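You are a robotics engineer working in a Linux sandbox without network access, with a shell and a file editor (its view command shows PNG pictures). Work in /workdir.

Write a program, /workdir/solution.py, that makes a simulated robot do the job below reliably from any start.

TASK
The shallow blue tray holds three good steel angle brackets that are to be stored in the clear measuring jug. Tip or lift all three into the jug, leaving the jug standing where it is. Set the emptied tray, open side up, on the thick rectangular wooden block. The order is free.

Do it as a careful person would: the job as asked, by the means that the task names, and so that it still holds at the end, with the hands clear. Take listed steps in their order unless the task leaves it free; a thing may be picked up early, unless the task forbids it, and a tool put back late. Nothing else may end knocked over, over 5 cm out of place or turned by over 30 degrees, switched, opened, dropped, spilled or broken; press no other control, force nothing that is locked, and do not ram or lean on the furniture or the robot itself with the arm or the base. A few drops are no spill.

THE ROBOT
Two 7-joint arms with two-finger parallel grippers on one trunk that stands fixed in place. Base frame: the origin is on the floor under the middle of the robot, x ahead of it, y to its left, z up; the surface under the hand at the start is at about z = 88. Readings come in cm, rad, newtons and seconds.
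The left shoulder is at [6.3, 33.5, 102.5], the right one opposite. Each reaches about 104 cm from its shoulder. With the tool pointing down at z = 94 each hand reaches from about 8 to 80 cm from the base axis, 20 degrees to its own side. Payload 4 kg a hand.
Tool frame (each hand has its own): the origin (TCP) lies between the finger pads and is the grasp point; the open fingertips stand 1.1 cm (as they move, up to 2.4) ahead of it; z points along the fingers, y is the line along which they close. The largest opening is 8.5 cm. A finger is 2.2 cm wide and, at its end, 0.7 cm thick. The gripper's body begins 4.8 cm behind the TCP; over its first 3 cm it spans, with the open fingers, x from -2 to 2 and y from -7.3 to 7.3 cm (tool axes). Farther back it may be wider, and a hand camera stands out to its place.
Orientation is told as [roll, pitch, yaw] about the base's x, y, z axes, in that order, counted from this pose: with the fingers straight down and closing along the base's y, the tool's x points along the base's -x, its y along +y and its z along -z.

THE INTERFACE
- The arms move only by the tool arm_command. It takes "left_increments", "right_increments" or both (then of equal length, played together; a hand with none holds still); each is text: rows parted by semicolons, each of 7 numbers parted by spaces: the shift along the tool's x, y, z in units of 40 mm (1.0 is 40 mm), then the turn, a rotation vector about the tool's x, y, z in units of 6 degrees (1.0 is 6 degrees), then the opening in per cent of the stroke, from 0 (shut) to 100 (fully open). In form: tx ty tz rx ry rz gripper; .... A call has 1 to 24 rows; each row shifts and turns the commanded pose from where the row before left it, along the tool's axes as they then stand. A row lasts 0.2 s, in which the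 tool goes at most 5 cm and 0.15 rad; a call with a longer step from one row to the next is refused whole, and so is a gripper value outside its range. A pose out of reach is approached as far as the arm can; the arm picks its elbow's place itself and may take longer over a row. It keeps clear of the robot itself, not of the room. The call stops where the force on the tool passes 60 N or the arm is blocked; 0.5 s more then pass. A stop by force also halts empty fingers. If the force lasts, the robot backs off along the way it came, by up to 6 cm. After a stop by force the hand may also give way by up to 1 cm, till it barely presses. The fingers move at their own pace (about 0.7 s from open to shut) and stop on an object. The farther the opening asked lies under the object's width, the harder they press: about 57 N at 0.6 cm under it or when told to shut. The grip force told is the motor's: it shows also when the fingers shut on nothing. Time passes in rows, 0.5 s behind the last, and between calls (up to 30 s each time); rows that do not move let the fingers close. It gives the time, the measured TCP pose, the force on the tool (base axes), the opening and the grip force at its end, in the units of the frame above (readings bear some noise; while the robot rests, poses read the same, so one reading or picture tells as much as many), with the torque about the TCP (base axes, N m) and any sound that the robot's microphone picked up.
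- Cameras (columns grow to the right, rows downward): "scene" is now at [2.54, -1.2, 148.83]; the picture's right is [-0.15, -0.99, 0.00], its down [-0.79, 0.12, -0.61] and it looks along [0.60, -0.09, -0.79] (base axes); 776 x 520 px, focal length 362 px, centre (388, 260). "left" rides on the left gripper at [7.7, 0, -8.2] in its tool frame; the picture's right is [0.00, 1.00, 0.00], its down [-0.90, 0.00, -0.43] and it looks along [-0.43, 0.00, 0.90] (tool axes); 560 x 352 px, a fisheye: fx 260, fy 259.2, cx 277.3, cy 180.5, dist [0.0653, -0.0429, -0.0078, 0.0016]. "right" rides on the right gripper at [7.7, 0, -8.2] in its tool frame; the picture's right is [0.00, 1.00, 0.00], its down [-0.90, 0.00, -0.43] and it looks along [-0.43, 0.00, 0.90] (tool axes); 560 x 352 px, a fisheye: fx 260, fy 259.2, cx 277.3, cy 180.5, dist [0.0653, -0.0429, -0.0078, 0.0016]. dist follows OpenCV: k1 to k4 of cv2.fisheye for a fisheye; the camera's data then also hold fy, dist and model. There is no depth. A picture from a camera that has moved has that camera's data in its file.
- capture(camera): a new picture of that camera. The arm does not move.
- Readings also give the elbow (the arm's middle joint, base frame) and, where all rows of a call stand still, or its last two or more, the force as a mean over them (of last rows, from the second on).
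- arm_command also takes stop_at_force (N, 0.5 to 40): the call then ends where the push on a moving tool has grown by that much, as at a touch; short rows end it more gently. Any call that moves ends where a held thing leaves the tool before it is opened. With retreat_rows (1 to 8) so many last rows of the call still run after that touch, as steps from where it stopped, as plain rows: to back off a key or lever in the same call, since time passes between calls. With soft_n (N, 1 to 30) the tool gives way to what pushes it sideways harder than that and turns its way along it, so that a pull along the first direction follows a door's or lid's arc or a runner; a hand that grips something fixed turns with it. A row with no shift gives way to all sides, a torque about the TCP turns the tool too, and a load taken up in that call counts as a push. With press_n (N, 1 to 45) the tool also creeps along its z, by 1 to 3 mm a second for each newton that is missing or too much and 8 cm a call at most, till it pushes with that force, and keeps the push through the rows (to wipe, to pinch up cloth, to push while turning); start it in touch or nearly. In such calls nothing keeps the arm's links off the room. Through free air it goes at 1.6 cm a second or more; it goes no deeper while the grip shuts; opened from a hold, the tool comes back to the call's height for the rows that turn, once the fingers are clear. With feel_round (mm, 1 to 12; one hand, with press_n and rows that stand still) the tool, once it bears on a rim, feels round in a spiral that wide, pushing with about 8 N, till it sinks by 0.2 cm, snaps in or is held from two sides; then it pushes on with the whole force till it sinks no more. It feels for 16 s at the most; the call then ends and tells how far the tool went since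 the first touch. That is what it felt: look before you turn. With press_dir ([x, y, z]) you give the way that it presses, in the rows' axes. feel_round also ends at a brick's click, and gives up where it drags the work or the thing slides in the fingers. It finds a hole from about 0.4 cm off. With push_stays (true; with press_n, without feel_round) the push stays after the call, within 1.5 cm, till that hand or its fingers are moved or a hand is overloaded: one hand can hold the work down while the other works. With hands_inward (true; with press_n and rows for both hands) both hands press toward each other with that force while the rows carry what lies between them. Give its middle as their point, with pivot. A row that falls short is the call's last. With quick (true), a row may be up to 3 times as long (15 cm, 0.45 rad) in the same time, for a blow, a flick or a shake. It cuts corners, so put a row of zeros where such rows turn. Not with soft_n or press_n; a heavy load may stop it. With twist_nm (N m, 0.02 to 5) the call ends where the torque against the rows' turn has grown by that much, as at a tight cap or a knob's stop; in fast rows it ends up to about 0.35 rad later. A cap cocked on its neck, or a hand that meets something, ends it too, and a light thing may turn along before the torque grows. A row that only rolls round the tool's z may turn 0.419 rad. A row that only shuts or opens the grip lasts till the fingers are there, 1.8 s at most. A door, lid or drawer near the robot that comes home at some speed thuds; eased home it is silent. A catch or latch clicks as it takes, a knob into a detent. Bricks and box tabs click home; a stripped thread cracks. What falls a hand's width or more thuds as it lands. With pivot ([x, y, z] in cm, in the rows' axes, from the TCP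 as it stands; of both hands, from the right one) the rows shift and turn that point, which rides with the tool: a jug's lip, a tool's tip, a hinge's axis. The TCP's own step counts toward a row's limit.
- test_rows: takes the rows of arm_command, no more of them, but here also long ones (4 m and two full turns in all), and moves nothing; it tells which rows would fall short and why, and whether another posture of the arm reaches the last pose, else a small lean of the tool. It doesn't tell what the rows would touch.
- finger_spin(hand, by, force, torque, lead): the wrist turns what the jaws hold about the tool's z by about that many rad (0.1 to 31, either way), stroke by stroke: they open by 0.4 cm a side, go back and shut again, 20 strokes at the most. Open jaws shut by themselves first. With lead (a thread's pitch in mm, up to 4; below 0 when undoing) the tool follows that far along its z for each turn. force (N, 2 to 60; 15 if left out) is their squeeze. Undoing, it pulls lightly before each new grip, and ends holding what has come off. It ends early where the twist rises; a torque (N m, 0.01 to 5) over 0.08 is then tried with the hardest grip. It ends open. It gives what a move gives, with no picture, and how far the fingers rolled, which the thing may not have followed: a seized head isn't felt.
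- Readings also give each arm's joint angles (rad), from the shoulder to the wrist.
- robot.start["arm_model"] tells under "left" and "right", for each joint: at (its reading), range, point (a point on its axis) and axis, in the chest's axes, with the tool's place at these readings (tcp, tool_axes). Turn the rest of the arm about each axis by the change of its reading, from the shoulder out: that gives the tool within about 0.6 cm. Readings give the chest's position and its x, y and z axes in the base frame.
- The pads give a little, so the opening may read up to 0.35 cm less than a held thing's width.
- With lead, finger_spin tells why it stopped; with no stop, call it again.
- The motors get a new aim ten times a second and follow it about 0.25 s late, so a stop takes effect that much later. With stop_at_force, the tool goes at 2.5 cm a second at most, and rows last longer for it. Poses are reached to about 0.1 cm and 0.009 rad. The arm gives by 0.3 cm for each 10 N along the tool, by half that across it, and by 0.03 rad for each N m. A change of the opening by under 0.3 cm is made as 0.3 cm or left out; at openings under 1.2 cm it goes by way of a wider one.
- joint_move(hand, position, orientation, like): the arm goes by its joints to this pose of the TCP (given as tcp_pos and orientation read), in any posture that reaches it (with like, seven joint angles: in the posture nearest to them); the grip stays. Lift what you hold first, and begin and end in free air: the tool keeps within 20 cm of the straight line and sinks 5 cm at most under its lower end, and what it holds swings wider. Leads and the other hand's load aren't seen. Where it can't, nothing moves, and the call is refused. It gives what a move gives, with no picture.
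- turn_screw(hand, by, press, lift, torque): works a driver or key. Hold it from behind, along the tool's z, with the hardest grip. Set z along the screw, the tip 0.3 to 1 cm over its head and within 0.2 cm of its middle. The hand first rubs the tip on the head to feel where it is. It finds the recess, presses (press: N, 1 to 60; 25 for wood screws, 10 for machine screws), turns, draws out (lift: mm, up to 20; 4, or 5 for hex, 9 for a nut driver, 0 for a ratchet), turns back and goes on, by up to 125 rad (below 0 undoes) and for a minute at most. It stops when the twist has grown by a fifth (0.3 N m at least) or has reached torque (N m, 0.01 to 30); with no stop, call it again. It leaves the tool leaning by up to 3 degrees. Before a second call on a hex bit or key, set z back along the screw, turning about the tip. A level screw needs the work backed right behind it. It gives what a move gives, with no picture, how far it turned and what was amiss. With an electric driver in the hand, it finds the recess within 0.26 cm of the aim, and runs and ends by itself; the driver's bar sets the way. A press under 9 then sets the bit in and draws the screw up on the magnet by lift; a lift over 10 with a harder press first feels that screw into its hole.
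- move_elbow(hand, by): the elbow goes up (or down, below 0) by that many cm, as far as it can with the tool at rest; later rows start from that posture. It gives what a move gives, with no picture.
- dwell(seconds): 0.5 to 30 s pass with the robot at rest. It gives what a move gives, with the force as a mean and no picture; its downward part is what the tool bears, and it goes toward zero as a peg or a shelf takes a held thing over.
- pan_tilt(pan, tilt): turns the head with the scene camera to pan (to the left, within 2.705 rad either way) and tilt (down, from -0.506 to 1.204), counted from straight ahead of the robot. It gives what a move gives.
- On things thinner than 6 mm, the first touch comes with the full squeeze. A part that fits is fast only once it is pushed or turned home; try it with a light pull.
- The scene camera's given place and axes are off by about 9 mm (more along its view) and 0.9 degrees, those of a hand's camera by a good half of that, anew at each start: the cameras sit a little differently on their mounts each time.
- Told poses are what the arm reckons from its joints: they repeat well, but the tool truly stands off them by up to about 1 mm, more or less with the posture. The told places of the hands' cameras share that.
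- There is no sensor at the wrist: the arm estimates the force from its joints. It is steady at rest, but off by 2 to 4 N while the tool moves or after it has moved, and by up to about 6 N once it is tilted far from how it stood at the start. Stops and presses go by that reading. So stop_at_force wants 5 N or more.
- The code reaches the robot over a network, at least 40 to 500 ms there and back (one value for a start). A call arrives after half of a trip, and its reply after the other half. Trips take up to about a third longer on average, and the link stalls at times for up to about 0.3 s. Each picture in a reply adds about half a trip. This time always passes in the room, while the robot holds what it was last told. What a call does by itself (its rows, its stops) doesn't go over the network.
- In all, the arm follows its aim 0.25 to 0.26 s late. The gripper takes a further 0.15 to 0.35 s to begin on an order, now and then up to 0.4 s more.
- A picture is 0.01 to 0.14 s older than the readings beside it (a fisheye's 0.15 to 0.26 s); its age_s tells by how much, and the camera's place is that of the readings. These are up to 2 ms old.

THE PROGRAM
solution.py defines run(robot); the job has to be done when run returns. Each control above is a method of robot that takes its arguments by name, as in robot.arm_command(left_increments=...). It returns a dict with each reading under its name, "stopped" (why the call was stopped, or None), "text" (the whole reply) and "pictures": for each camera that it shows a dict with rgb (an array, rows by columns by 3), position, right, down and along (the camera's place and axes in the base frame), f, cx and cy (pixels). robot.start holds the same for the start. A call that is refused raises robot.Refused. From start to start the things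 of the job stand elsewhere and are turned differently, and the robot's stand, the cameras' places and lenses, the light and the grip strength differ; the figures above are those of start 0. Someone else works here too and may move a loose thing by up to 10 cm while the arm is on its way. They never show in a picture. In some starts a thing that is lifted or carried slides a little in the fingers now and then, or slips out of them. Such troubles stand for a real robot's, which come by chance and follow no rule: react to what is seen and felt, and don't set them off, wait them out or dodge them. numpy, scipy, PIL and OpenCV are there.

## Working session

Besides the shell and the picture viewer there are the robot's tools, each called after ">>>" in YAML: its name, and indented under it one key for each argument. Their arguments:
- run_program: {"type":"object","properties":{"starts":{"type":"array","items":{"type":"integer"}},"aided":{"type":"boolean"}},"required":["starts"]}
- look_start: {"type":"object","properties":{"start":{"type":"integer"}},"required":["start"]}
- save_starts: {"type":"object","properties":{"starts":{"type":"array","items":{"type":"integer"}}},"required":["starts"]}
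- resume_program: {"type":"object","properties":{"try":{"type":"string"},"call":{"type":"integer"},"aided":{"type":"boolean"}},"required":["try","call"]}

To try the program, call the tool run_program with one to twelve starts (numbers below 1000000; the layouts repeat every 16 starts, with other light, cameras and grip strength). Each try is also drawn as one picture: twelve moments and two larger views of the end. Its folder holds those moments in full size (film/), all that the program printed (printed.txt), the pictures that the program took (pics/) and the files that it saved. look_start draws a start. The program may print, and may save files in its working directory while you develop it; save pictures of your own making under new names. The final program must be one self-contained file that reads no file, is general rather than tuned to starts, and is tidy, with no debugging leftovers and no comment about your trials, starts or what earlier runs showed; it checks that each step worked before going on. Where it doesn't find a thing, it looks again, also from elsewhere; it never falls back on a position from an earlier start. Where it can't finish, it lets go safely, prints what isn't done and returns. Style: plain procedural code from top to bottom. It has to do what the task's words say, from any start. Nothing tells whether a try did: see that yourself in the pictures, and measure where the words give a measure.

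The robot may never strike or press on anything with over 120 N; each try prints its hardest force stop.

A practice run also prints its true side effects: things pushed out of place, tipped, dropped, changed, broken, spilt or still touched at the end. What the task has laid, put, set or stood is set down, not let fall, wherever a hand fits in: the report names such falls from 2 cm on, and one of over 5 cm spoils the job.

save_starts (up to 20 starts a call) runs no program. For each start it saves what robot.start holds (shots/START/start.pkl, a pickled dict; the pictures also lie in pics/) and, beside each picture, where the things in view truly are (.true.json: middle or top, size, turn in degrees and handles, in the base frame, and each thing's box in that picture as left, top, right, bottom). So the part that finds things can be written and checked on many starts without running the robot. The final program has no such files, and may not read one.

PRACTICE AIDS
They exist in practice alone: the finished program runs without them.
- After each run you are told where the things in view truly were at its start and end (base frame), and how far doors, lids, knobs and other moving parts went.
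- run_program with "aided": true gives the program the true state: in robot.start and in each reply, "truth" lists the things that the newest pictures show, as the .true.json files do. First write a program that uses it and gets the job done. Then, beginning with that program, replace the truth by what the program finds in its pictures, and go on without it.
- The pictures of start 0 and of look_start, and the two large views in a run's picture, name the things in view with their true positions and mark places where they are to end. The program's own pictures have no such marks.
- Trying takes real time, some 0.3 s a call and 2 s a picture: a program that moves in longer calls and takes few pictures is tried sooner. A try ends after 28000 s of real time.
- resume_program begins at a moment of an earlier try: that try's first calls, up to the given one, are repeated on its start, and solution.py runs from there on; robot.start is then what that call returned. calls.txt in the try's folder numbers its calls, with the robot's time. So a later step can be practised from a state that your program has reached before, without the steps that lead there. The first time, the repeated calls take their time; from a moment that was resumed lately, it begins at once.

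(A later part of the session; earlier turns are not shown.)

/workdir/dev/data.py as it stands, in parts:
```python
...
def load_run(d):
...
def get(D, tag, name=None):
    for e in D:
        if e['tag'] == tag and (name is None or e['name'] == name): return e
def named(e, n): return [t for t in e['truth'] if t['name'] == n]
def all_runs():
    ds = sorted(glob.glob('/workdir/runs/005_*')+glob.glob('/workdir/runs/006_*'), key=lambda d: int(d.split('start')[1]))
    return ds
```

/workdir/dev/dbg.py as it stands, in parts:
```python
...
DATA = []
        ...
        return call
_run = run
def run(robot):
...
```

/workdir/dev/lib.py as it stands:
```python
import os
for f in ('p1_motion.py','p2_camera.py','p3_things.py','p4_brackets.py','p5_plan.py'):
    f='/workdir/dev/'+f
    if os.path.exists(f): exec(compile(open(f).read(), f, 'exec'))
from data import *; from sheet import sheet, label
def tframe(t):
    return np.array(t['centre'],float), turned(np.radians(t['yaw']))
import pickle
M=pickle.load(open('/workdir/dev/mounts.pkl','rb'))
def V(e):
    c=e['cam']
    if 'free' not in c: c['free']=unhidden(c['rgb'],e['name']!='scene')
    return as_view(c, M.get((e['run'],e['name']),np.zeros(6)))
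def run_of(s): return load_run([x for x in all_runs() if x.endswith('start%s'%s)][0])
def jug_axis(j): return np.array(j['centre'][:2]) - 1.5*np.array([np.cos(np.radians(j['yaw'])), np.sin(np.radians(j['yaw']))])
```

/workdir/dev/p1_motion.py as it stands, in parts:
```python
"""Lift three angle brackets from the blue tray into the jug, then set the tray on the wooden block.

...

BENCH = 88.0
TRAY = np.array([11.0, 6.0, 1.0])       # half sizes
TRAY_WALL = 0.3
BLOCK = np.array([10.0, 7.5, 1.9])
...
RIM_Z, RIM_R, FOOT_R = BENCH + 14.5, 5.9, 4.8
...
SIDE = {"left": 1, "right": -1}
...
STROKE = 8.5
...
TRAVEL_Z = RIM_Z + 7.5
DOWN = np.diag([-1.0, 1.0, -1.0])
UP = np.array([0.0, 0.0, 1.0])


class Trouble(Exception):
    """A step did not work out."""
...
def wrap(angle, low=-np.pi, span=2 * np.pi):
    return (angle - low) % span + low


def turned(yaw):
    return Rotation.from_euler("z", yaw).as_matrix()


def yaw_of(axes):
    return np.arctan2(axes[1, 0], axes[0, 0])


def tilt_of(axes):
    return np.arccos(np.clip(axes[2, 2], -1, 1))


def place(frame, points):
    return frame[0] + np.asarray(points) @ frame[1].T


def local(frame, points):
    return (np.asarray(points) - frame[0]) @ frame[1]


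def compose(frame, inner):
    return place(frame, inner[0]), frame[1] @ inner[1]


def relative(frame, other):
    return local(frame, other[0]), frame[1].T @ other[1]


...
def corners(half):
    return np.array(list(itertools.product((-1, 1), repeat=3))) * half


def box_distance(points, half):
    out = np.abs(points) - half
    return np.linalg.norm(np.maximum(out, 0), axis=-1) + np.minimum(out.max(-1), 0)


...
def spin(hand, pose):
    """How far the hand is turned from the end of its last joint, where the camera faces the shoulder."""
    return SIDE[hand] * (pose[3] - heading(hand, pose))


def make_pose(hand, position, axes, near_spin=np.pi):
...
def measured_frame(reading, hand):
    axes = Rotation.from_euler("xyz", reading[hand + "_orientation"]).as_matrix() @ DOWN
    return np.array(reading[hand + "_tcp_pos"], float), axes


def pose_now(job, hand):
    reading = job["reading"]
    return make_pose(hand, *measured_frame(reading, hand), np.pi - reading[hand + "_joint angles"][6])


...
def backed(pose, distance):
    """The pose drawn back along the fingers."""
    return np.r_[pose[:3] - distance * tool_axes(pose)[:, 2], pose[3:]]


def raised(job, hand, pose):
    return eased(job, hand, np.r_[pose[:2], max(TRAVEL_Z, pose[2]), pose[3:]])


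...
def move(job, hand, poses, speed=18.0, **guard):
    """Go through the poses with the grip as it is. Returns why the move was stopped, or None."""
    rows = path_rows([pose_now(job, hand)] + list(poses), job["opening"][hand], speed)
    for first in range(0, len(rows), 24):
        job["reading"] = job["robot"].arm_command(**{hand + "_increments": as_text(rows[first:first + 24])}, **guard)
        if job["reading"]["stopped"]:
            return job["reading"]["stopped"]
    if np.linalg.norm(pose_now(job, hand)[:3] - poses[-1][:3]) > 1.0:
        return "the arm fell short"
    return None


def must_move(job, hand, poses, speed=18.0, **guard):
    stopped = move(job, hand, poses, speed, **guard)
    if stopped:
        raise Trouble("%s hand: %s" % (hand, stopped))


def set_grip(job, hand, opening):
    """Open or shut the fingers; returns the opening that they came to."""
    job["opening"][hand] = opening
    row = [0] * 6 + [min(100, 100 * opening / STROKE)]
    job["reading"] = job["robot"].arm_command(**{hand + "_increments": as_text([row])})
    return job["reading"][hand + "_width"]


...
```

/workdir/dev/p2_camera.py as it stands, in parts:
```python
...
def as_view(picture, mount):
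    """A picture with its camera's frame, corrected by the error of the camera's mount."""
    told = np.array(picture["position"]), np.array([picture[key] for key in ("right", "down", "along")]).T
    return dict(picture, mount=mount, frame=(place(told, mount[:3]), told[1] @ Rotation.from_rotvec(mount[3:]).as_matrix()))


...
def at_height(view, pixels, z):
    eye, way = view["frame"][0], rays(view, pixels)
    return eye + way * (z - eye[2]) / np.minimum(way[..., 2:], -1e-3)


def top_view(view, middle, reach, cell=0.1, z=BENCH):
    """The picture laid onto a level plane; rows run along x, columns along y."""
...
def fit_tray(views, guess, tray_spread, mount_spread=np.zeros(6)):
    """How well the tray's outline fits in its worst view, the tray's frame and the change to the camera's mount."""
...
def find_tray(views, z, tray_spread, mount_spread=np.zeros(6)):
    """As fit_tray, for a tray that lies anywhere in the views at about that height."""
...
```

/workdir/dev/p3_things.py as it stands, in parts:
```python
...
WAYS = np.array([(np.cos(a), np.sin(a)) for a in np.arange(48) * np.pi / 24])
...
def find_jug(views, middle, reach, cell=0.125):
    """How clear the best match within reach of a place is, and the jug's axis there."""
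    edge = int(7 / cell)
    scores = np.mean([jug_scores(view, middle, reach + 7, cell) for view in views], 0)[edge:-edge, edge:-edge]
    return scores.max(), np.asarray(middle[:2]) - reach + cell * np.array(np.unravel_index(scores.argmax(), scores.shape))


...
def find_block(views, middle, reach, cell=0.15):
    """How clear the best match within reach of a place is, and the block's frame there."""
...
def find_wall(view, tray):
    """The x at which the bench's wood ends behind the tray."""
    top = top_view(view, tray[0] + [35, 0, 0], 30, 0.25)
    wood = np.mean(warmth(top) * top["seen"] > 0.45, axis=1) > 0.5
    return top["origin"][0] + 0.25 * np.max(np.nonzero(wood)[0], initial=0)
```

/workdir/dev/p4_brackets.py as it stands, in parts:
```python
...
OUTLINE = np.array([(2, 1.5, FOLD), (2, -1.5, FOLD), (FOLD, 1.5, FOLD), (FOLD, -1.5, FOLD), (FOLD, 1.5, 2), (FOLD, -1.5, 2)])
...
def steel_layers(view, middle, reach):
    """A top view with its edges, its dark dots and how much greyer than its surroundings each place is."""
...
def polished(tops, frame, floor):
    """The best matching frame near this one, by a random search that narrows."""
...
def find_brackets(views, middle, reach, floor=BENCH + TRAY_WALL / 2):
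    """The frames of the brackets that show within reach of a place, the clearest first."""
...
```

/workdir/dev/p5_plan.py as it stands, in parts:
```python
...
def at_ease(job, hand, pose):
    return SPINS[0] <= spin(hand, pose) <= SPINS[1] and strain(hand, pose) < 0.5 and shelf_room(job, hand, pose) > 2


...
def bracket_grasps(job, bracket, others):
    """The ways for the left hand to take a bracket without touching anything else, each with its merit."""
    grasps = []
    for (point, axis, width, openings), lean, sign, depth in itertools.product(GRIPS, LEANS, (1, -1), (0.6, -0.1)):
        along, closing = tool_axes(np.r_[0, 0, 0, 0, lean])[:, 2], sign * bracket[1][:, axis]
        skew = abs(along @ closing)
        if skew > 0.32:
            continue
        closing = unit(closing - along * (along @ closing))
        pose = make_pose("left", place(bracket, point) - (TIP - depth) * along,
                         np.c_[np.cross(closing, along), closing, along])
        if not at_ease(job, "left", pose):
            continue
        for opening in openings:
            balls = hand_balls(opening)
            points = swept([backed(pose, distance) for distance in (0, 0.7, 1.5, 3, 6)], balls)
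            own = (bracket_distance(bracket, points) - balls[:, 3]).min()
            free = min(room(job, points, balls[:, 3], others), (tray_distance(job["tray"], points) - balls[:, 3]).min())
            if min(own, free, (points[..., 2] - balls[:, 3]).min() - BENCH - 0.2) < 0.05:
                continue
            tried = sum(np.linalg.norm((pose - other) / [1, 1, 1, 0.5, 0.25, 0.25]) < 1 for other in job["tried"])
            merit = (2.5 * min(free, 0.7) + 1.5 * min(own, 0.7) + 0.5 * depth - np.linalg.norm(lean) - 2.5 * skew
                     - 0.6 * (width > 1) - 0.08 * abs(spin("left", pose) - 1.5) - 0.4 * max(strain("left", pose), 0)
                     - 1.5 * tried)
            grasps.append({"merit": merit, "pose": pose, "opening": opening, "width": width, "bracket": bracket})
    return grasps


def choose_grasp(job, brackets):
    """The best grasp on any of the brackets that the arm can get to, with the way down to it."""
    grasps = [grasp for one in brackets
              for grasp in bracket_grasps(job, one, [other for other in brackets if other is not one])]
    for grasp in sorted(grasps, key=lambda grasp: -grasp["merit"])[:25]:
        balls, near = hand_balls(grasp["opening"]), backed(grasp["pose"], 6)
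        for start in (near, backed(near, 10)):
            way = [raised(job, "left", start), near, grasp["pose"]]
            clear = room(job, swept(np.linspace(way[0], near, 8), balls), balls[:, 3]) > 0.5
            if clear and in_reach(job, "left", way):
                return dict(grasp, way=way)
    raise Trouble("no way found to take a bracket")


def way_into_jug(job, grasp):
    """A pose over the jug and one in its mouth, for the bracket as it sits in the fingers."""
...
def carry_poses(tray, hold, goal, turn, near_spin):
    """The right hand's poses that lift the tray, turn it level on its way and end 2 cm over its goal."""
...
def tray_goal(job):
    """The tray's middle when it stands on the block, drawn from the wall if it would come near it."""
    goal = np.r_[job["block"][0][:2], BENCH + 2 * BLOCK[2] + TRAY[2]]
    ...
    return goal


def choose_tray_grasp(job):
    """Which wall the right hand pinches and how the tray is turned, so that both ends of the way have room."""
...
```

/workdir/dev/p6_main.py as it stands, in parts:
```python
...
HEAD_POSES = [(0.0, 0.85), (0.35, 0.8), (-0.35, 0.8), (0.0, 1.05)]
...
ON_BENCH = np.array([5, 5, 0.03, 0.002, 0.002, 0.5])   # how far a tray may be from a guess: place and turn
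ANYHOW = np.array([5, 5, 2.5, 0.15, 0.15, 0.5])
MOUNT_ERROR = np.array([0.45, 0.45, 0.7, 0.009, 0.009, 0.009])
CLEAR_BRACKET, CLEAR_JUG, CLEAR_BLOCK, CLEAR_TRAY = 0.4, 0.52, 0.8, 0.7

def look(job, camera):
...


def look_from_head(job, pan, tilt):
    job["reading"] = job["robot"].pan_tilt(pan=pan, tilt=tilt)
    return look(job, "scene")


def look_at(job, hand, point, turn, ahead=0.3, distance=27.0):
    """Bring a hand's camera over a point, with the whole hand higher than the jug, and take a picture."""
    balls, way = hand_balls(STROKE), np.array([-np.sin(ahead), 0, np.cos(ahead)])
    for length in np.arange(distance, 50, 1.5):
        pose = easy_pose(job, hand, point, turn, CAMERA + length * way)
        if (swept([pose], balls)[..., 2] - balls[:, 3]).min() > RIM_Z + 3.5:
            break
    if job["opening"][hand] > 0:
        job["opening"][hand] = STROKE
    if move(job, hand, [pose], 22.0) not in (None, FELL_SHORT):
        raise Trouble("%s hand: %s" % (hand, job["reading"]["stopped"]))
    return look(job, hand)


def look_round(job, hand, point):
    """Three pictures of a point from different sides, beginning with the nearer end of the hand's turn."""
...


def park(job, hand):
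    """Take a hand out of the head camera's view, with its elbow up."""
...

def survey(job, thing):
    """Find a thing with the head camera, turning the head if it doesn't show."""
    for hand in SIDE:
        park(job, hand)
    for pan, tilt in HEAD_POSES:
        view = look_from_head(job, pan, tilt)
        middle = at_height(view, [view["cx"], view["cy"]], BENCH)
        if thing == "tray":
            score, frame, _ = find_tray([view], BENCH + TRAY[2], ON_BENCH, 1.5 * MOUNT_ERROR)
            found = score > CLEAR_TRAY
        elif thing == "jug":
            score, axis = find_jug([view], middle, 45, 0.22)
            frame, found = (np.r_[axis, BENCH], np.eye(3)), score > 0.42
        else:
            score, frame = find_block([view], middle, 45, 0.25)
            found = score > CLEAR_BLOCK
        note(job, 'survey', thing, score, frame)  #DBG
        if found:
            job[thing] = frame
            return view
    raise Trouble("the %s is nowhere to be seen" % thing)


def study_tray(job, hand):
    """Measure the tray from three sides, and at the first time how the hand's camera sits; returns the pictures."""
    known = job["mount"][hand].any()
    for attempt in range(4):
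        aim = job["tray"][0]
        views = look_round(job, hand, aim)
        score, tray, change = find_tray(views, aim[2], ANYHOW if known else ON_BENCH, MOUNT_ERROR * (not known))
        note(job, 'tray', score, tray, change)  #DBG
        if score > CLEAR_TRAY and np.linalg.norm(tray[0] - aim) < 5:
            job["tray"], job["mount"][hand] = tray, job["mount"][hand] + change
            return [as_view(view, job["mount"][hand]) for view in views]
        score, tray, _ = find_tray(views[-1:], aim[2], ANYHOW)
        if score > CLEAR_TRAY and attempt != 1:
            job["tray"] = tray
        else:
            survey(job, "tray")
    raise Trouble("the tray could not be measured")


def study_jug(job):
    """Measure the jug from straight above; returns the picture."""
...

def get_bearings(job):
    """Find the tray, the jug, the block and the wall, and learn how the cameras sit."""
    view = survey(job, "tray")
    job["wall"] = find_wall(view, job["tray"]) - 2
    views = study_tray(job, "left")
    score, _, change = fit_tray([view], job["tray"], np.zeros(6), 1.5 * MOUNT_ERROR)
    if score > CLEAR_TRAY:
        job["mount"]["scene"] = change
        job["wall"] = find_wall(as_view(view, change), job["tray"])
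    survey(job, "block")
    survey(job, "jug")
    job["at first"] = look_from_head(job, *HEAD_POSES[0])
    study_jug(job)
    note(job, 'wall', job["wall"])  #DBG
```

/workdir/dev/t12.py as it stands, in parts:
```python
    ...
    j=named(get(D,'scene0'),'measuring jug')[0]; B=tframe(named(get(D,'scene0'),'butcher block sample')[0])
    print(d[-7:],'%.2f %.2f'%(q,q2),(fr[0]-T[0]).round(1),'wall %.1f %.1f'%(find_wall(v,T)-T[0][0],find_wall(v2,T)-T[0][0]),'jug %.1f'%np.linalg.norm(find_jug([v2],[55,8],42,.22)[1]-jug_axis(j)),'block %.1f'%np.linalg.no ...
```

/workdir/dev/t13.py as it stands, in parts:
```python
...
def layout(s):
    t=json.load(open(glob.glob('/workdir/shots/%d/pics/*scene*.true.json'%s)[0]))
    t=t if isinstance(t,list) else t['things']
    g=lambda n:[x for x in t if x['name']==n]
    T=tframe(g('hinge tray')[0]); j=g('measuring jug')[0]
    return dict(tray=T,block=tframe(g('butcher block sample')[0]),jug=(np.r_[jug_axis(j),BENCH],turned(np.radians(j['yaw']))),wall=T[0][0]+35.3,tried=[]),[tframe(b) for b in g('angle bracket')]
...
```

```bash
cd /workdir/dev; python - <<'E'
s=open('p6_main.py').read()
a=s.index('def survey'); b=s.index('def study_tray')
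s=s[:a]+'''def head_views(job):
    """Pictures from the head, turned one way after another, with both hands out of its view."""
    for hand in SIDE:
        park(job, hand)
    for pan, tilt in HEAD_POSES:
        job["reading"] = job["robot"].pan_tilt(pan=pan, tilt=tilt)
        yield look(job, "scene")


def survey(job, thing, at_hand=()):
    """Find a thing from the head: in the pictures at hand, else in new ones. Returns the picture that shows it."""
    for view in itertools.chain(at_hand, head_views(job)):
        middle = at_height(view, [view["cx"], view["cy"]], BENCH)
        if thing == "tray":
            score, frame, _ = find_tray([view], BENCH + TRAY[2], ON_BENCH, 1.5 * MOUNT_ERROR)
        elif thing == "block":
            score, frame = find_block([view], middle, 45, 0.25)
        else:
            score, axis = find_jug([view], middle, 45, 0.22)
            frame = np.r_[axis, BENCH], np.eye(3)
        note(job, 'survey', thing, score, frame)  #DBG
        if score > CLEAR_FROM_HEAD[thing]:
            job[thing] = frame
            return view
    raise Trouble("the %s is nowhere to be seen" % thing)


'''+s[b:]
a=s.index('def look_from_head'); b=s.index('def look_at')
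s=s[:a]+s[b:]
s=s.replace("CLEAR_BRACKET, CLEAR_JUG, CLEAR_BLOCK, CLEAR_TRAY = 0.4, 0.52, 0.8, 0.7",'CLEAR_BRACKET, CLEAR_JUG, CLEAR_BLOCK, CLEAR_TRAY = 0.4, 0.52, 0.65, 0.7    # the least scores that count as found\nCLEAR_FROM_HEAD = {"tray": 0.7, "block": 0.78, "jug": 0.4}')
s=s[:s.index('def get_bearings')]+'''def get_bearings(job):
    """Find the tray, the block, the jug and the wall, and learn how the cameras sit. Returns pictures of the tray."""
    job["at first"] = next(head_views(job))
    view = survey(job, "tray", [job["at first"]])
    job["wall"] = find_wall(view, job["tray"]) - 2
    views = study_tray(job, "left")
    score, _, change = fit_tray([view], job["tray"], np.zeros(6), 1.5 * MOUNT_ERROR)
    if score > CLEAR_TRAY and np.all(np.abs(change) < 5 * MOUNT_ERROR):
        job["mount"]["scene"] = change
        job["wall"] = find_wall(as_view(view, change), job["tray"])
    job["at first"] = as_view(job["at first"], job["mount"]["scene"])
    survey(job, "block", [job["at first"]])
    survey(job, "jug", [job["at first"]])
    job["jug before"] = study_jug(job)
    note(job, 'wall', job["wall"], score, change)  #DBG
    return views


# ---------------------------------------------------------------- letting go

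def holding(job, hand):
    return job["opening"][hand] == 0 and job["reading"][hand + "_width"] > 0.1


def let_go(job, hand):
    """Take what the hand holds back along the way it came and set it down; then open the fingers and rise clear."""
    if holding(job, hand):
        nearest = np.linalg.norm(np.array(job["trail"]) - pose_now(job, hand), axis=1).argmin()
        move(job, hand, job["trail"][max(nearest, 1):0:-1], 10.0)
        move(job, hand, job["trail"][:1], stop_at_force=6)
    if job["opening"][hand] == 0:
        set_grip(job, hand, job["reading"][hand + "_width"] + 1.3)
    if pose_now(job, hand)[2] < TRAVEL_Z - 4:
        clear = backed(pose_now(job, hand), 5)
        move(job, hand, [clear, raised(job, hand, clear)], 12.0)


# ---------------------------------------------------------------- brackets into the jug

def loose_brackets(job, views, middle, reach, floor=BENCH + TRAY_WALL / 2):
    """The brackets that clearly show near a place and are not in the jug."""
    found = find_brackets(views, middle, reach, floor)
    note(job, 'brackets', found[:4])  #DBG
    return [frame for score, frame in found if score > CLEAR_BRACKET
            and np.linalg.norm(local(job["jug"], place(frame, OUTLINE))[:, :2].mean(0)) > FOOT_R]


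def search_bench(job):
    """Look for a fallen bracket: where the head sees a change, then round the jug and the tray."""
    places = changed_places(job["at first"], next(head_views(job)), job["tray"], job["jug"])
    note(job, 'changed', places)  #DBG
    places += [job["jug"][0][:2] + 10 * way for way in WAYS[::12]]
    places += [job["tray"][0][:2] + 21 * way for way in WAYS[::8]]
    for at in places:
        at = np.r_[min(at[0], job["wall"] - 5), at[1], BENCH + 1]
        try:
            views = look_round(job, "left", at)
        except Trouble:
            continue
        for floor in BENCH + np.array([0, 1.6, 2 * BLOCK[2], 7]):
            brackets = loose_brackets(job, views, at, 10, floor)
            if brackets:
                return brackets
    return []


def still_there(job, bracket):
    """Whether the hand's camera shows the bracket where it was found."""
    top = steel_layers(look(job, "left"), bracket[0], 9)
    score, seen = polished([top], bracket, place(bracket, OUTLINE)[:, 2].min() - 0.1)
    shift = np.linalg.norm((place(seen, OUTLINE) - place(bracket, OUTLINE))[:, :2], axis=1).mean()
    note(job, 'still', score, shift)  #DBG
    return score > CLEAR_BRACKET and shift < 0.7


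def take_bracket(job, grasp):
    above, near, pose = grasp["way"]
    job["opening"]["left"] = grasp["opening"]
    must_move(job, "left", [above, near])
    found_twice = np.linalg.norm(job["doubted"] - grasp["bracket"][0]) < 0.6
    if not found_twice and not still_there(job, grasp["bracket"]):
        job["doubted"] = grasp["bracket"][0]
        raise Trouble("the bracket is no longer where it was seen")
    job["tried"].append(pose)
    job["trail"] = [pose, near, above]
    must_move(job, "left", [pose], stop_at_force=8)
    width = set_grip(job, "left", 0)
    note(job, 'grip', width, grasp["merit"], grasp["opening"], pose)  #DBG
    if not grasp["width"] * 0.5 < width < grasp["width"] + 0.5:
        set_grip(job, "left", max(grasp["opening"], width + 1))
        raise Trouble("the fingers did not close on the bracket")


def jug_in_place(job):
    """Whether the hand's camera shows the jug where it was measured."""
    score, axis = find_jug([look(job, "left")], job["jug"][0], 12)
    note(job, 'in place', score, axis - job["jug"][0][:2])  #DBG
    return score > 0.4 and np.linalg.norm(axis - job["jug"][0][:2]) < 0.9


def carry_to_jug(job, grasp):
    """Carry the bracket over the jug, lower it into the mouth and let it go there."""
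    must_move(job, "left", job["trail"][1:], 10.0)
    for _ in range(4):
        over, inside = way_into_jug(job, grasp)
        must_move(job, "left", [over], 14.0)
        if jug_in_place(job):
            blocked = move(job, "left", [inside], stop_at_force=6)
            if not holding(job, "left") or not blocked and jug_in_place(job):
                set_grip(job, "left", grasp["width"] + 1.2)
                must_move(job, "left", [over], 12.0)
                return
            must_move(job, "left", [over], 12.0)
        if not holding(job, "left"):
            raise Trouble("the bracket has slipped out")
        job["jug before"] = study_jug(job)
    raise Trouble("the bracket could not be lowered into the jug")


def store_brackets(job, views):
    """Lift brackets into the jug till three have arrived there and the tray is empty. Returns those left in it."""
    for _ in range(14):
        left = loose_brackets(job, views, job["tray"][0], 13)
        brackets = left or (search_bench(job) if job["stored"] < 3 else [])
        if not brackets:
            break
        taken = False
        try:
            grasp = choose_grasp(job, brackets)
            take_bracket(job, grasp)
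            taken = True
            carry_to_jug(job, grasp)
        except Trouble as trouble:
            print("trying again:", trouble)
            let_go(job, "left")
        if taken:
            before, job["jug before"] = job["jug before"], study_jug(job)
            change = changed_area(before, job["jug before"], job["jug"][0])
            note(job, 'jug change', change)  #DBG
            job["stored"] += change > 2.5
        views = study_tray(job, "left")
    return left


# ---------------------------------------------------------------- the tray onto the block

def study_block(job, views):
    """Measure the block, of which the tray may hide a part; returns whether it showed."""
    score, block = find_block(views, job["block"][0], 12)
    note(job, 'block', score, block)  #DBG
    if score > CLEAR_BLOCK:
        job["block"] = block
    return score > CLEAR_BLOCK


def tray_is_on_block(job):
    """Whether the tray, as last measured, stands level on the middle of the block's top."""
    offset = job["tray"][0] - tray_goal(job)
    return np.linalg.norm(offset[:2]) < 2.0 and abs(offset[2]) < 0.9 and tilt_of(job["tray"][1]) < 0.09


def tray_in_hand(job, hold):
    """Look at the lifted tray; returns the picture, and how the hand holds the tray now."""
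    view, hand = look(job, "right"), measured_frame(job["reading"], "right")
    expected = compose(hand, relative(hold, (np.zeros(3), np.eye(3))))
    score, tray, _ = fit_tray([view], expected, [1, 1, 0.5, 0.08, 0.08, 0.03])
    note(job, 'in hand', score, relative(expected, tray))  #DBG
    return view, relative(tray if score > CLEAR_TRAY else expected, hand)


def take_tray(job, way):
    """Pinch the tray's wall; returns how the hand holds it."""
    job["opening"]["right"] = 2.0
    must_move(job, "right", way[:2])
    score, tray, _ = fit_tray([look(job, "right")], job["tray"], ANYHOW * [1, 1, 0.05, 0.05, 0.05, 1])
    note(job, 'tray still', score, relative(job["tray"], tray))  #DBG
    if score < CLEAR_TRAY or np.abs(place(tray, corners(TRAY)) - place(job["tray"], corners(TRAY))).max() > 0.7:
        raise Trouble("the tray is no longer where it was seen")
    job["tried"].append(way[2])
    move(job, "right", way[2:], stop_at_force=8)
    if np.linalg.norm(pose_now(job, "right")[:3] - way[2][:3]) > 0.6:
        raise Trouble("the fingers did not get down on the tray's wall")
    if not 0.15 < set_grip(job, "right", 0) < 0.6:
        set_grip(job, "right", 2.0)
        raise Trouble("the fingers did not close on the tray's wall")
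    return relative(job["tray"], measured_frame(job["reading"], "right"))


def carry_to_block(job, hold, turn):
    """Carry the tray low over the block, line it up with it and set it down."""
    yaw = yaw_of(job["tray"][1]) + turn
    job["trail"] = carry_poses(job["tray"], hold, tray_goal(job), turn, spin("right", pose_now(job, "right")))
    must_move(job, "right", job["trail"][1:], 9.0)
    for _ in range(4):
        view, hold = tray_in_hand(job, hold)
        before = tray_goal(job)
        study_block(job, [view])
        yaw += wrap(yaw_of(job["block"][1]) - yaw, -np.pi / 2, np.pi)
        ends = [make_pose("right", *compose((tray_goal(job) + up * UP, turned(yaw)), hold), spin("right", job["trail"][-1]))
                for up in (2, -0.9)]
        if not at_ease(job, "right", ends[0]):
            break
        must_move(job, "right", ends[:1], 7.0)
        if np.linalg.norm(tray_goal(job) - before) < 1.5:
            touch = move(job, "right", ends[1:], stop_at_force=6)
            note(job, 'set down', touch, pose_now(job, "right")[:3] - ends[1][:3])  #DBG
            break
    set_grip(job, "right", 1.6)
    let_go(job, "right")


def set_tray_on_block(job):
    """Move the tray till it is seen to stand on the block."""
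    survey(job, "block")
    for attempt in range(8):
        views = study_tray(job, "right")
        if np.linalg.norm((job["tray"][0] - job["block"][0])[:2]) > 12:
            views = [look_at(job, "right", job["block"][0], 0.5)]
        if not study_block(job, views):
            survey(job, "block")
        if tray_is_on_block(job):
            return True
        try:
            way, turn = choose_tray_grasp(job)
            carry_to_block(job, take_tray(job, way), turn)
            job["tray"] = tray_goal(job), job["block"][1]
        except Trouble as trouble:
            print("trying again:", trouble)
            job["tray"] = np.r_[pose_now(job, "right")[:2], BENCH + 2], job["tray"][1]
            let_go(job, "right")
    return False


# ---------------------------------------------------------------- the job

def run(robot):
    job = {"robot": robot, "reading": robot.start, "opening": dict.fromkeys(SIDE, STROKE), "wall": np.inf,
           "mount": dict.fromkeys(("left", "right", "scene"), np.zeros(6)), "stored": 0, "tried": [], "doubted": np.zeros(3)}
    tray_set = False
    try:
        left_in_tray = store_brackets(job, get_bearings(job))
        tray_set = not left_in_tray and set_tray_on_block(job)
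    except (Trouble, robot.Refused) as trouble:
        print("giving up:", trouble)
    for hand in SIDE:
        try:
            let_go(job, hand)
            park(job, hand)
        except (Trouble, robot.Refused) as trouble:
            print("the %s hand could not be taken aside: %s" % (hand, trouble))
    if job["stored"] < 3:
        print("not done: only %d of the 3 brackets were seen to arrive in the jug" % job["stored"])
    if not tray_set:
        print("not done: the tray was not seen to stand on the block")
    if job["stored"] >= 3 and tray_set:
        print("done: the brackets are in the jug and the tray stands on the block")
'''
open('p6_main.py','w').write(s)

s=open('p5_plan.py').read()
s=s.replace('''    grasps = [grasp for one in brackets
              for grasp in bracket_grasps(job, one, [other for other in brackets if other is not one])]
''','''    grasps = []
    for one in brackets:
        if max((grasp["merit"] for grasp in grasps), default=0) < 2.8:
            grasps += bracket_grasps(job, one, [other for other in brackets if other is not one])
''')
open('p5_plan.py','w').write(s)
s=open('p1_motion.py').read()
s=s.replace('return "the arm fell short"','return FELL_SHORT').replace("UP = np.array([0.0, 0.0, 1.0])\n",'UP = np.array([0.0, 0.0, 1.0])\nFELL_SHORT = "the arm fell short of its aim"\n')
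open('p1_motion.py','w').write(s)
E
cat >> p4_brackets.py <<'E'


def difference(before, after, middle, reach, cell, z):
    """The places of a level plane, and how much each differs between two pictures taken from one spot."""
    tops = [top_view(view, middle, reach, cell, z) for view in (before, after)]
    old, new = (np.log(cv2.GaussianBlur(top["rgb"], (0, 0), 1.2) + 20) for top in tops)
    seen = tops[0]["seen"] * tops[1]["seen"]
    change = new - old - np.median((new - old)[seen > 0], axis=0)
    shade = change.mean(-1, keepdims=True)
    change = np.linalg.norm(3 * (change - shade) + 0.5 * shade, axis=-1) * seen
    return tops[0]["origin"] + cell * np.moveaxis(np.indices(seen.shape), 0, -1), change


def changed_area(before, after, axis):
    """How many square cm of the jug's floor have changed their look."""
    places, change = difference(before, after, axis, 9, 0.1, BENCH + 1.5)
    return 0.01 * np.sum((change > 0.2) & (np.linalg.norm(places - axis[:2], axis=-1) < FOOT_R))


def changed_places(before, after, tray, jug):
    """Up to four places on the bench, outside the tray and the jug, that have changed; the likeliest first."""
    places, change = difference(before, after, tray[0] + [4, 12, 0], 48, 0.25, BENCH + 1.5)
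    change = cv2.blur(np.clip(change - 0.1, 0, 0.4), (11, 11))
    change[box_distance(local(tray, np.dstack([places, 0 * change + tray[0][2]])), TRAY) < 1.5] = 0
    change[np.linalg.norm(places - jug[0][:2], axis=-1) < FOOT_R + 1] = 0
    found = []
    while len(found) < 4 and change.max() > 0.03:
        found.append(places.reshape(-1, 2)[change.argmax()])
        note(None, change.max())  #DBG
        change[np.linalg.norm(places - found[-1], axis=-1) < 9] = 0
    return found
E
cat >> lib.py <<'E'
def note(job,*a): print('   ',*a,end='')
E
cat > t14.py <<'E'
from lib import *
np.set_printoptions(precision=1,suppress=True,linewidth=200)
for d in all_runs():
    D=load_run(d); T=tframe(named(get(D,'scene0'),'hinge tray')[0]); v=V(get(D,'scene0'))
    m=fit_tray([v],T,np.zeros(6),[.6,.6,.9,.012,.012,.012])[2]; v=as_view(v,m)
    J=np.r_[jug_axis(named(get(D,'scene0'),'measuring jug')[0]),BENCH]
    e=get(D,'scene1'); print(d[-7:],'jug %.1f'%changed_area(V(get(D,'jug0')),V(get(D,'in0')),J),end='')
    P=changed_places(v,as_view(V(e),m),T,(J,np.eye(3)))
    bs=[np.array(b['centre'][:2]) for b in named(e,'angle bracket') if np.linalg.norm(b['centre'][:2]-J[:2])>4 and box_distance(local(T,b['centre'])*[1,1,0],TRAY)>1]
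    print('\n     out',len(bs),[round(float(min([np.linalg.norm(p-b) for b in bs]+[99])),1) for p in P], [p-T[0][:2] for p in P])
E
python t14.py
```

```text
_start0 jug 14.2    0.3957025    0.38720018    0.3811856    0.3506976
     out 1 [52.1, 30.7, 1.8, 30.1] [array([-33. ,  59.8]), array([-25. ,  37.8]), array([ 0.2, 20.2]), array([-30.8,  22.2])]
_start1 jug 20.6    0.4    0.4    0.4    0.234887
     out 2 [1.5, 1.6, 7.6, 58.2] [array([11.8,  4. ]), array([21.8, -3.8]), array([28.2,  2.5]), array([-44. ,  25.5])]
_start3 jug 17.8    0.4    0.4    0.4    0.363576
     out 1 [76.0, 60.3, 67.9, 2.0] [array([-37.5,  54.8]), array([-24.8,  44.8]), array([-24.2,  54. ]), array([ 8.2, -3.5])]
_start4 jug 16.6    0.4    0.3997087    0.39790535    0.3567157
     out 1 [54.9, 1.0, 47.2, 66.6] [array([-39.8,  17.5]), array([11., -1.]), array([-24. ,  29.8]), array([-37. ,  44.2])]
_start5 jug 15.6    0.4    0.4    0.28762433    0.2417132
     out 0 [99.0, 99.0, 99.0, 99.0] [array([-25.2,  23.2]), array([-25.2,  32.5]), array([7.5, 9. ]), array([45.2, 59.8])]
_start6 jug 0.0    0.38673675    0.28755215    0.15398763    0.10390936
     out 1 [1.2, 46.1, 29.5, 45.5] [array([ 4.5, 16. ]), array([-39. ,   4.5]), array([-24. ,  15.2]), array([-33.8,  -6.5])]
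_start7 jug 0.0    0.4    0.32250154    0.2361495    0.16223145
     out 1 [1.7, 56.8, 42.2, 26.8] [array([11. , 21.8]), array([-44.,  25.]), array([-25.2,  40. ]), array([-7.8,  4.2])]
_start9 jug 0.0    0.38584775    0.34235087    0.21270561    0.12536341
     out 1 [1.2, 19.8, 69.5, 51.8] [array([24.2, 15.8]), array([7.5, 7.5]), array([-44. ,  12.5]), array([-25.2,  27. ])]
start10 jug 0.0    0.4    0.4    0.23358165    0.12763993
     out 2 [1.8, 1.5, 75.6, 16.0] [array([28.5, 14.8]), array([31. , 23.5]), array([-44.,  29.]), array([27.5, -1. ])]
start11 jug 0.0    0.4    0.39542848    0.38027444    0.364321
     out 2 [1.6, 0.9, 44.1, 22.5] [array([  5. , -18.2]), array([-7.8, 15.5]), array([-27.5,  55. ]), array([-24.5,  30. ])]
start12 jug 14.6    0.21873102    0.21194291    0.17516357    0.15722118
     out 0 [99.0, 99.0, 99.0, 99.0] [array([7.5, 6. ]), array([-7.5,  2. ]), array([-44. ,  36.2]), array([-44. ,  14.8])]
start13 jug 16.5    0.38128123    0.2291488    0.18674938    0.099609636
     out 1 [1.9, 18.0, 28.6, 14.9] [array([18.5, 10. ]), array([ 2.5, 12.5]), array([-7.8,  5.5]), array([7.5, 3. ])]
start14 jug 9.0    0.4    0.4    0.3216495    0.31938702
     out 0 [99.0, 99.0, 99.0, 99.0] [array([-25.8,  23.8]), array([-25.8,  37.5]), array([-43.8,   9.2]), array([-44. ,  35.8])]
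start15 jug 14.5    0.3990104    0.38873574    0.18165334    0.0961559
     out 2 [1.3, 1.6, 57.2, 35.6] [array([17.8, 23. ]), array([10.2, 10. ]), array([-34.2,  48.2]), array([-25. ,  21.8])]
```

```bash
cd /workdir/dev; python - <<'E'
s=open('p4_brackets.py').read()
a=s.index('def changed_places')
s=s[:a]+'''def changed_places(job, now):
    """Up to four small spots on the bench, away from the tray and the jug, that have changed; the likeliest first."""
    places, change = difference(job["at first"], now, job["tray"][0] + [4, 12, 0], 48, 0.25, BENCH + 1.5)
    change = np.clip(change - 0.1, 0, 0.4)
    change = cv2.blur(change, (11, 11)) - 1.5 * cv2.blur(change, (51, 51))
    change[np.abs(places - job["tray"][0][:2]).max(-1) < 11] = 0
    change[np.linalg.norm(places - job["jug"][0][:2], axis=-1) < FOOT_R + 1] = 0
    change[np.abs(places[..., 0] - job["wall"] + BENCH_DEPTH / 2) > BENCH_DEPTH / 2 + 1] = 0
    found = []
    while len(found) < 4 and change.max() > 0.04:
        found.append(places.reshape(-1, 2)[change.argmax()])
        note(job, change.max())  #DBG
        change[np.linalg.norm(places - found[-1], axis=-1) < 9] = 0
    return found
'''
open('p4_brackets.py','w').write(s)
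s=open('p1_motion.py').read()
s=s.replace("BENCH = 88.0\n","BENCH, BENCH_DEPTH = 88.0, 58.0\n")
open('p1_motion.py','w').write(s)
s=open('p6_main.py').read()
s=s.replace('changed_places(job["at first"], next(head_views(job)), job["tray"], job["jug"])','changed_places(job, next(head_views(job)))')
open('p6_main.py','w').write(s)
s=open('t14.py').read()
s=s.replace("changed_places(v,as_view(V(e),m),T,(J,np.eye(3)))","changed_places({'at first':v,'tray':T,'jug':(J,0),'wall':T[0][0]+35.3},as_view(V(e),m))")
open('t14.py','w').write(s)
s=open('dbg.py').read()
s=s.replace("_run = run","""def _fmt(x):
    if isinstance(x, tuple) and len(x) == 2 and np.shape(x[1]) == (3, 3):
        return '(%s y%.0f t%.0f)' % (np.round(x[0], 2).tolist(), np.degrees(yaw_of(x[1])), np.degrees(tilt_of(x[1])))
    if isinstance(x, (list, tuple)): return '[' + ' '.join(map(_fmt, x)) + ']'
    if isinstance(x, np.ndarray): return str(np.round(x.astype(float), 3).tolist())
    if isinstance(x, (float, np.floating)): return '%.2f' % x
    return str(x)
def note(job, *a):
    print('  %.0f c%d p%d' % (job['reading']['clock'], job['robot'].n, len(DATA)-1), *map(_fmt, a))
_run = run""")
open('dbg.py','w').write(s)
E
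python t14.py
cat > build.sh <<'E'
#!/bin/bash
cd /workdir/dev
if [ "$1" = final ]; then cat p1_motion.py p2_camera.py p3_things.py p4_brackets.py p5_plan.py p6_main.py | grep -v '#DBG' > ../solution.py
else cat p1_motion.py p2_camera.py p3_things.py p4_brackets.py p5_plan.py p6_main.py $1 dbg.py > ../solution.py; fi
python -m py_compile ../solution.py && wc -l ../solution.py
E
chmod +x build.sh; ./build.sh
```

```text
_start0 jug 14.2    0.30047312    0.21615838    0.12158118    0.09091023
     out 1 [1.8, 29.7, 34.6, 36.3] [array([ 0.2, 20.2]), array([-23.5,  38. ]), array([-21.2,  46.8]), array([-13.8,  52.8])]
_start1 jug 20.6    0.29077294    0.28089118    0.17566015    0.16373463
     out 2 [2.6, 1.9, 7.3, 10.2] [array([13.,  5.]), array([21.5, -3.8]), array([30.5, -2.2]), array([27. ,  6.2])]
_start3 jug 17.8    0.19626047    0.16569352    0.121255964    0.11735515
     out 1 [1.5, 59.6, 68.4, 16.3] [array([11. , -3.8]), array([-23.5,  44.8]), array([-23.5,  55. ]), array([ 5.5, 11. ])]
_start4 jug 16.6    0.30637074    0.16565026    0.1309046    0.0593334
     out 1 [0.8, 46.7, 52.8, 43.6] [array([11.2, -1. ]), array([-23.5,  29.5]), array([-20.2,  41. ]), array([-15.2,  33.2])]
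_start5 jug 15.6    0.23653302    0.2037098    0.0714172    0.044346042
     out 0 [99.0, 99.0, 99.0, 99.0] [array([-23.5,  32.5]), array([-23.5,  23. ]), array([ 6., 11.]), array([ -6., -11.])]
_start6 jug 0.0    0.31114152    0.124704696    0.088967964    0.047244772
     out 1 [1.2, 10.2, 29.0, 28.9] [array([ 4.5, 16. ]), array([-3., 11.]), array([-23.5,  15.5]), array([-22.2,  24.5])]
_start7 jug 0.0    0.30075556    0.12788466    0.070125446
     out 1 [1.7, 41.0, 45.9] [array([11. , 21.8]), array([-23.5,  40.8]), array([-23.5,  49.8])]
_start9 jug 0.0    0.31425825    0.07300791    0.06347989    0.062292963
     out 1 [1.2, 50.2, 23.8, 52.2] [array([24.2, 15.8]), array([-23.5,  27.2]), array([31.5, 39. ]), array([-22.8,  36.2])]
start10 jug 0.0    0.31377143    0.30940843    0.114910826    0.06758985
     out 2 [1.8, 1.3, 16.0, 60.0] [array([28.5, 14.8]), array([31.2, 23.5]), array([27.5, -1. ]), array([-23.5,  45.2])]
start11 jug 0.0    0.30855644    0.30852664    0.16472435    0.09370816
     out 2 [1.6, 1.7, 21.9, 33.5] [array([  5. , -18.2]), array([-6. , 17.2]), array([-23.5,  30.2]), array([-4.2, 49.2])]
start12 jug 14.6    0.131169    0.10834578    0.05325894    0.040042985
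     out 0 [99.0, 99.0, 99.0, 99.0] [array([ -5.8, -11. ]), array([-2.5, 11. ]), array([ 6.5, 11. ]), array([28.,  1.])]
start13 jug 16.5    0.318332    0.1752834    0.13536644
     out 1 [1.9, 17.4, 32.0] [array([18.5, 10. ]), array([ 3. , 11.2]), array([ -2.8, -11.8])]
start14 jug 9.0    0.1871742    0.09800184
     out 0 [99.0, 99.0] [array([-23.5,  38.5]), array([-23.5,  28.2])]
start15 jug 14.5    0.3184392    0.24693024    0.07792209    0.07592441
     out 2 [1.3, 2.3, 25.7, 24.3] [array([17.8, 23. ]), array([11. , 10.2]), array([28. , -6.5]), array([ -2.8, -11. ])]
1259 ../solution.py
```

>>> run_program:
  starts: [0,1]
  aided: true

```text
start 0: the program ran to its end; ended at 29 s after 12 calls; force stops 0; side effects: none; picture: runs/007_start0/film.png
truly, at the start (base frame, cm): angle bracket middle [46.7, -16.2, 90.3], turned -106.0 degrees; measuring jug middle [34.7, 13.7, 95.2], turned -82.0 degrees; angle bracket middle [46.0, -9.0, 90.3], turned 180.0 degrees; angle bracket middle [44.6, -3.5, 90.3], turned -91.0 degrees; hinge tray middle [46.0, -9.0, 89.0], turned -90.0 degrees; butcher block sample middle [66.0, -35.7, 89.9], turned -179.0 degrees; red shop rag middle [36.0, -45.0, 88.3], its own corners [[41.5, -38.4, 88.1], [40.9, -38.3, 88.3], [40.9, -38.7, 88.4], [41.4, -39.0, 88.6]], 27% lying open; voltage pen middle [74.0, -5.3, 88.9], turned -90.0 degrees
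truly, at the end (base frame, cm): angle bracket middle [46.7, -16.2, 90.3], turned -106.0 degrees; measuring jug middle [34.7, 13.7, 95.2], turned -82.0 degrees; angle bracket middle [46.0, -9.0, 90.3], turned 180.0 degrees; angle bracket middle [44.6, -3.5, 90.3], turned -91.0 degrees; hinge tray middle [46.0, -9.0, 89.0], turned -90.0 degrees; butcher block sample middle [66.0, -35.7, 89.9], turned -179.0 degrees; test pump lever middle [50.4, -72.0, 111.3], turned to -0.0 degrees (shut 0.0, open 32.0); spare wafer downlight middle [34.0, 35.0, 88.8], turned 180.0 degrees; red shop rag middle [36.0, -45.0, 88.3], its own corners [[41.5, -38.4, 88.1], [40.9, -38.3, 88.3], [40.9, -38.7, 88.4], [41.4, -39.0, 88.6]], 27% lying open; light colour dial middle [52.9, 39.0, 91.0], turned to 0.0 degrees (shut 0.0, open 120.0); test pump piston middle [64.0, -72.0, 102.5], slid to 0.0 (shut 0.0, open 3.0); blue ball valve middle [75.9, -46.5, 123.5], turned -84.0 degrees; blue ball valve lever middle [76.2, -50.0, 126.2], turned to -0.0 degrees (shut 90.0, open 0.0); yellow ball valve middle [75.9, -59.0, 123.5], turned -94.0 degrees; yellow ball valve lever middle [75.6, -62.5, 126.2], turned to -0.0 degrees (shut 90.0, open 0.0); red ball valve lever middle [75.5, -37.5, 126.2], turned to 0.0 degrees (shut 90.0, open 0.0)
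truly, parts that move: range hood fan rotor turns from 0 (shut) to 360 (open) degrees: -0 at the start, -0 to -0 on the way, -0 at the end; downlight test switch turns from 0 (shut) to 48 (open) degrees: -0 at the start, -0 to -0 on the way, -0 at the end; light colour dial turns from 0 (shut) to 120 (open) degrees: 0 at the start, 0 to 0 on the way, 0 at the end; test pump lever turns from 0 (shut) to 32 (open) degrees: -0 at the start, -0 to -0 on the way, -0 at the end; test pump piston slides from 0 (shut) to 30 (open) mm: 0 at the start, 0 to 0 on the way, 0 at the end; blue ball valve lever turns from 90 (shut) to 0 (open) degrees: -0 at the start, -0 to -0 on the way, -0 at the end; labels drawer slides from 0 (shut) to 125 (open) mm: 0 at the start, 0 to 0 on the way, 0 at the end; yellow ball valve lever turns from 90 (shut) to 0 (open) degrees: -0 at the start, -0 to -0 on the way, -0 at the end
tion.py", line 1251, in note
    print('  %.0f c%d p%d' % (job['reading']['clock'], job['robot'].n, len(DATA)-1), *map(_fmt, a))
    ~~~~~^^^^^^^^^^^^^^^^^^^^^^^^^^^^^^^^^^^^^^^^^^^^^^^^^^^^^^^^^^^^^^^^^^^^^^^^^^^^^^^^^^^^^^^^^^
  File "solution.py", line 1246, in _fmt
    if isinstance(x, (list, tuple)): return '[' + ' '.join(map(_fmt, x)) + ']'
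                                                  ~~~~~~~~^^^^^^^^^^^^^^
  File "solution.py", line 1244, in _fmt
    if isinstance(x, tuple) and len(x) == 2 and np.shape(x[1]) == (3, 3):
                                                ~~~~~~~~^^^^^^
    result = asarray(a).shape
             ~~~~~~~^^^
ValueError: setting an array element with a sequence. The requested array has an inhomogeneous shape after 2 dimensions. The detected shape was (2, 3) + inhomogeneous part.

#end 28.7 12 calls

start 1: the program ran to its end; ended at 31 s after 12 calls; force stops 0; side effects: none; picture: runs/007_start1/film.png
truly, at the start (base frame, cm): angle bracket middle [55.9, -11.6, 90.3], turned 144.0 degrees; measuring jug middle [75.4, 18.3, 95.2], turned -167.0 degrees; angle bracket middle [56.0, -4.0, 90.3], turned 180.0 degrees; angle bracket middle [57.3, 1.1, 90.3], turned 76.0 degrees; hinge tray middle [56.0, -4.0, 89.0], turned -90.0 degrees; butcher block sample middle [53.3, -29.6, 90.1], turned -31.0 degrees; drain pipe coupling middle [72.3, -13.9, 147.5], turned -112.0 degrees; drain pipe coupling middle [72.3, -20.6, 147.5], turned -103.0 degrees; drain pipe coupling middle [72.2, -6.9, 147.5], turned -102.0 degrees
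truly, at the end (base frame, cm): angle bracket middle [55.9, -11.6, 90.3], turned 144.0 degrees; measuring jug middle [75.4, 18.3, 95.2], turned -167.0 degrees; angle bracket middle [56.0, -4.0, 90.3], turned 180.0 degrees; angle bracket middle [57.3, 1.1, 90.3], turned 76.0 degrees; hinge tray middle [56.0, -4.0, 89.0], turned -90.0 degrees; butcher block sample middle [53.3, -29.6, 90.1], turned -31.0 degrees; voltage pen switch middle [84.0, 4.3, 90.3], turned to -0.0 degrees (shut 0.0, open 48.0); test pump lever middle [60.4, -67.0, 111.3], turned to -0.0 degrees (shut 0.0, open 32.0); voltage pen middle [84.0, -0.3, 88.9], turned -90.0 degrees; light colour dial middle [62.9, 44.0, 91.0], turned to 0.0 degrees (shut 0.0, open 120.0); red shop rag middle [46.0, -40.3, 88.3], its own corners [[51.4, -33.8, 88.1], [51.0, -33.8, 88.1], [50.9, -34.1, 88.2], [51.5, -34.4, 88.3]], 26% lying open; outlet tester trip button middle [83.0, -11.0, 90.7], slid to -0.0 (shut 0.0, open 0.4); plug-in outlet tester middle [83.0, -11.9, 89.2], turned 180.0 degrees; spare wafer downlight middle [44.0, 40.0, 88.8], turned 180.0 degrees; ground fault test button middle [91.3, -20.0, 112.0], slid to -0.0 (shut 0.0, open 0.4); ground fault reset button middle [91.3, -20.0, 108.0], slid to -0.0 (shut 0.0, open 0.4)
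truly, parts that move: range hood fan rotor turns from 0 (shut) to 360 (open) degrees: -0 at the start, -0 to -0 on the way, -0 at the end; downlight test switch turns from 0 (shut) to 48 (open) degrees: -0 at the start, -0 to -0 on the way, -0 at the end; light colour dial turns from 0 (shut) to 120 (open) degrees: 0 at the start, 0 to 0 on the way, 0 at the end; test pump lever turns from 0 (shut) to 32 (open) degrees: -0 at the start, -0 to -0 on the way, -0 at the end; ground fault reset button slides from 0 (shut) to 4 (open) mm: -0 at the start, -0 to -0 on the way, -0 at the end; ground fault test button slides from 0 (shut) to 4 (open) mm: -0 at the start, -0 to -0 on the way, -0 at the end; voltage pen switch turns from 0 (shut) to 48 (open) degrees: -0 at the start, -0 to -0 on the way, -0 at the end; outlet tester trip button slides from 0 (shut) to 4 (open) mm: -0 at the start, -0 to -0 on the way, -0 at the end
tion.py", line 1251, in note
    print('  %.0f c%d p%d' % (job['reading']['clock'], job['robot'].n, len(DATA)-1), *map(_fmt, a))
    ~~~~~^^^^^^^^^^^^^^^^^^^^^^^^^^^^^^^^^^^^^^^^^^^^^^^^^^^^^^^^^^^^^^^^^^^^^^^^^^^^^^^^^^^^^^^^^^
  File "solution.py", line 1246, in _fmt
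    if isinstance(x, (list, tuple)): return '[' + ' '.join(map(_fmt, x)) + ']'
                                                  ~~~~~~~~^^^^^^^^^^^^^^
  File "solution.py", line 1244, in _fmt
    if isinstance(x, tuple) and len(x) == 2 and np.shape(x[1]) == (3, 3):
                                                ~~~~~~~~^^^^^^
    result = asarray(a).shape
             ~~~~~~~^^^
ValueError: setting an array element with a sequence. The requested array has an inhomogeneous shape after 2 dimensions. The detected shape was (2, 3) + inhomogeneous part.

#end 30.1 12 calls
```

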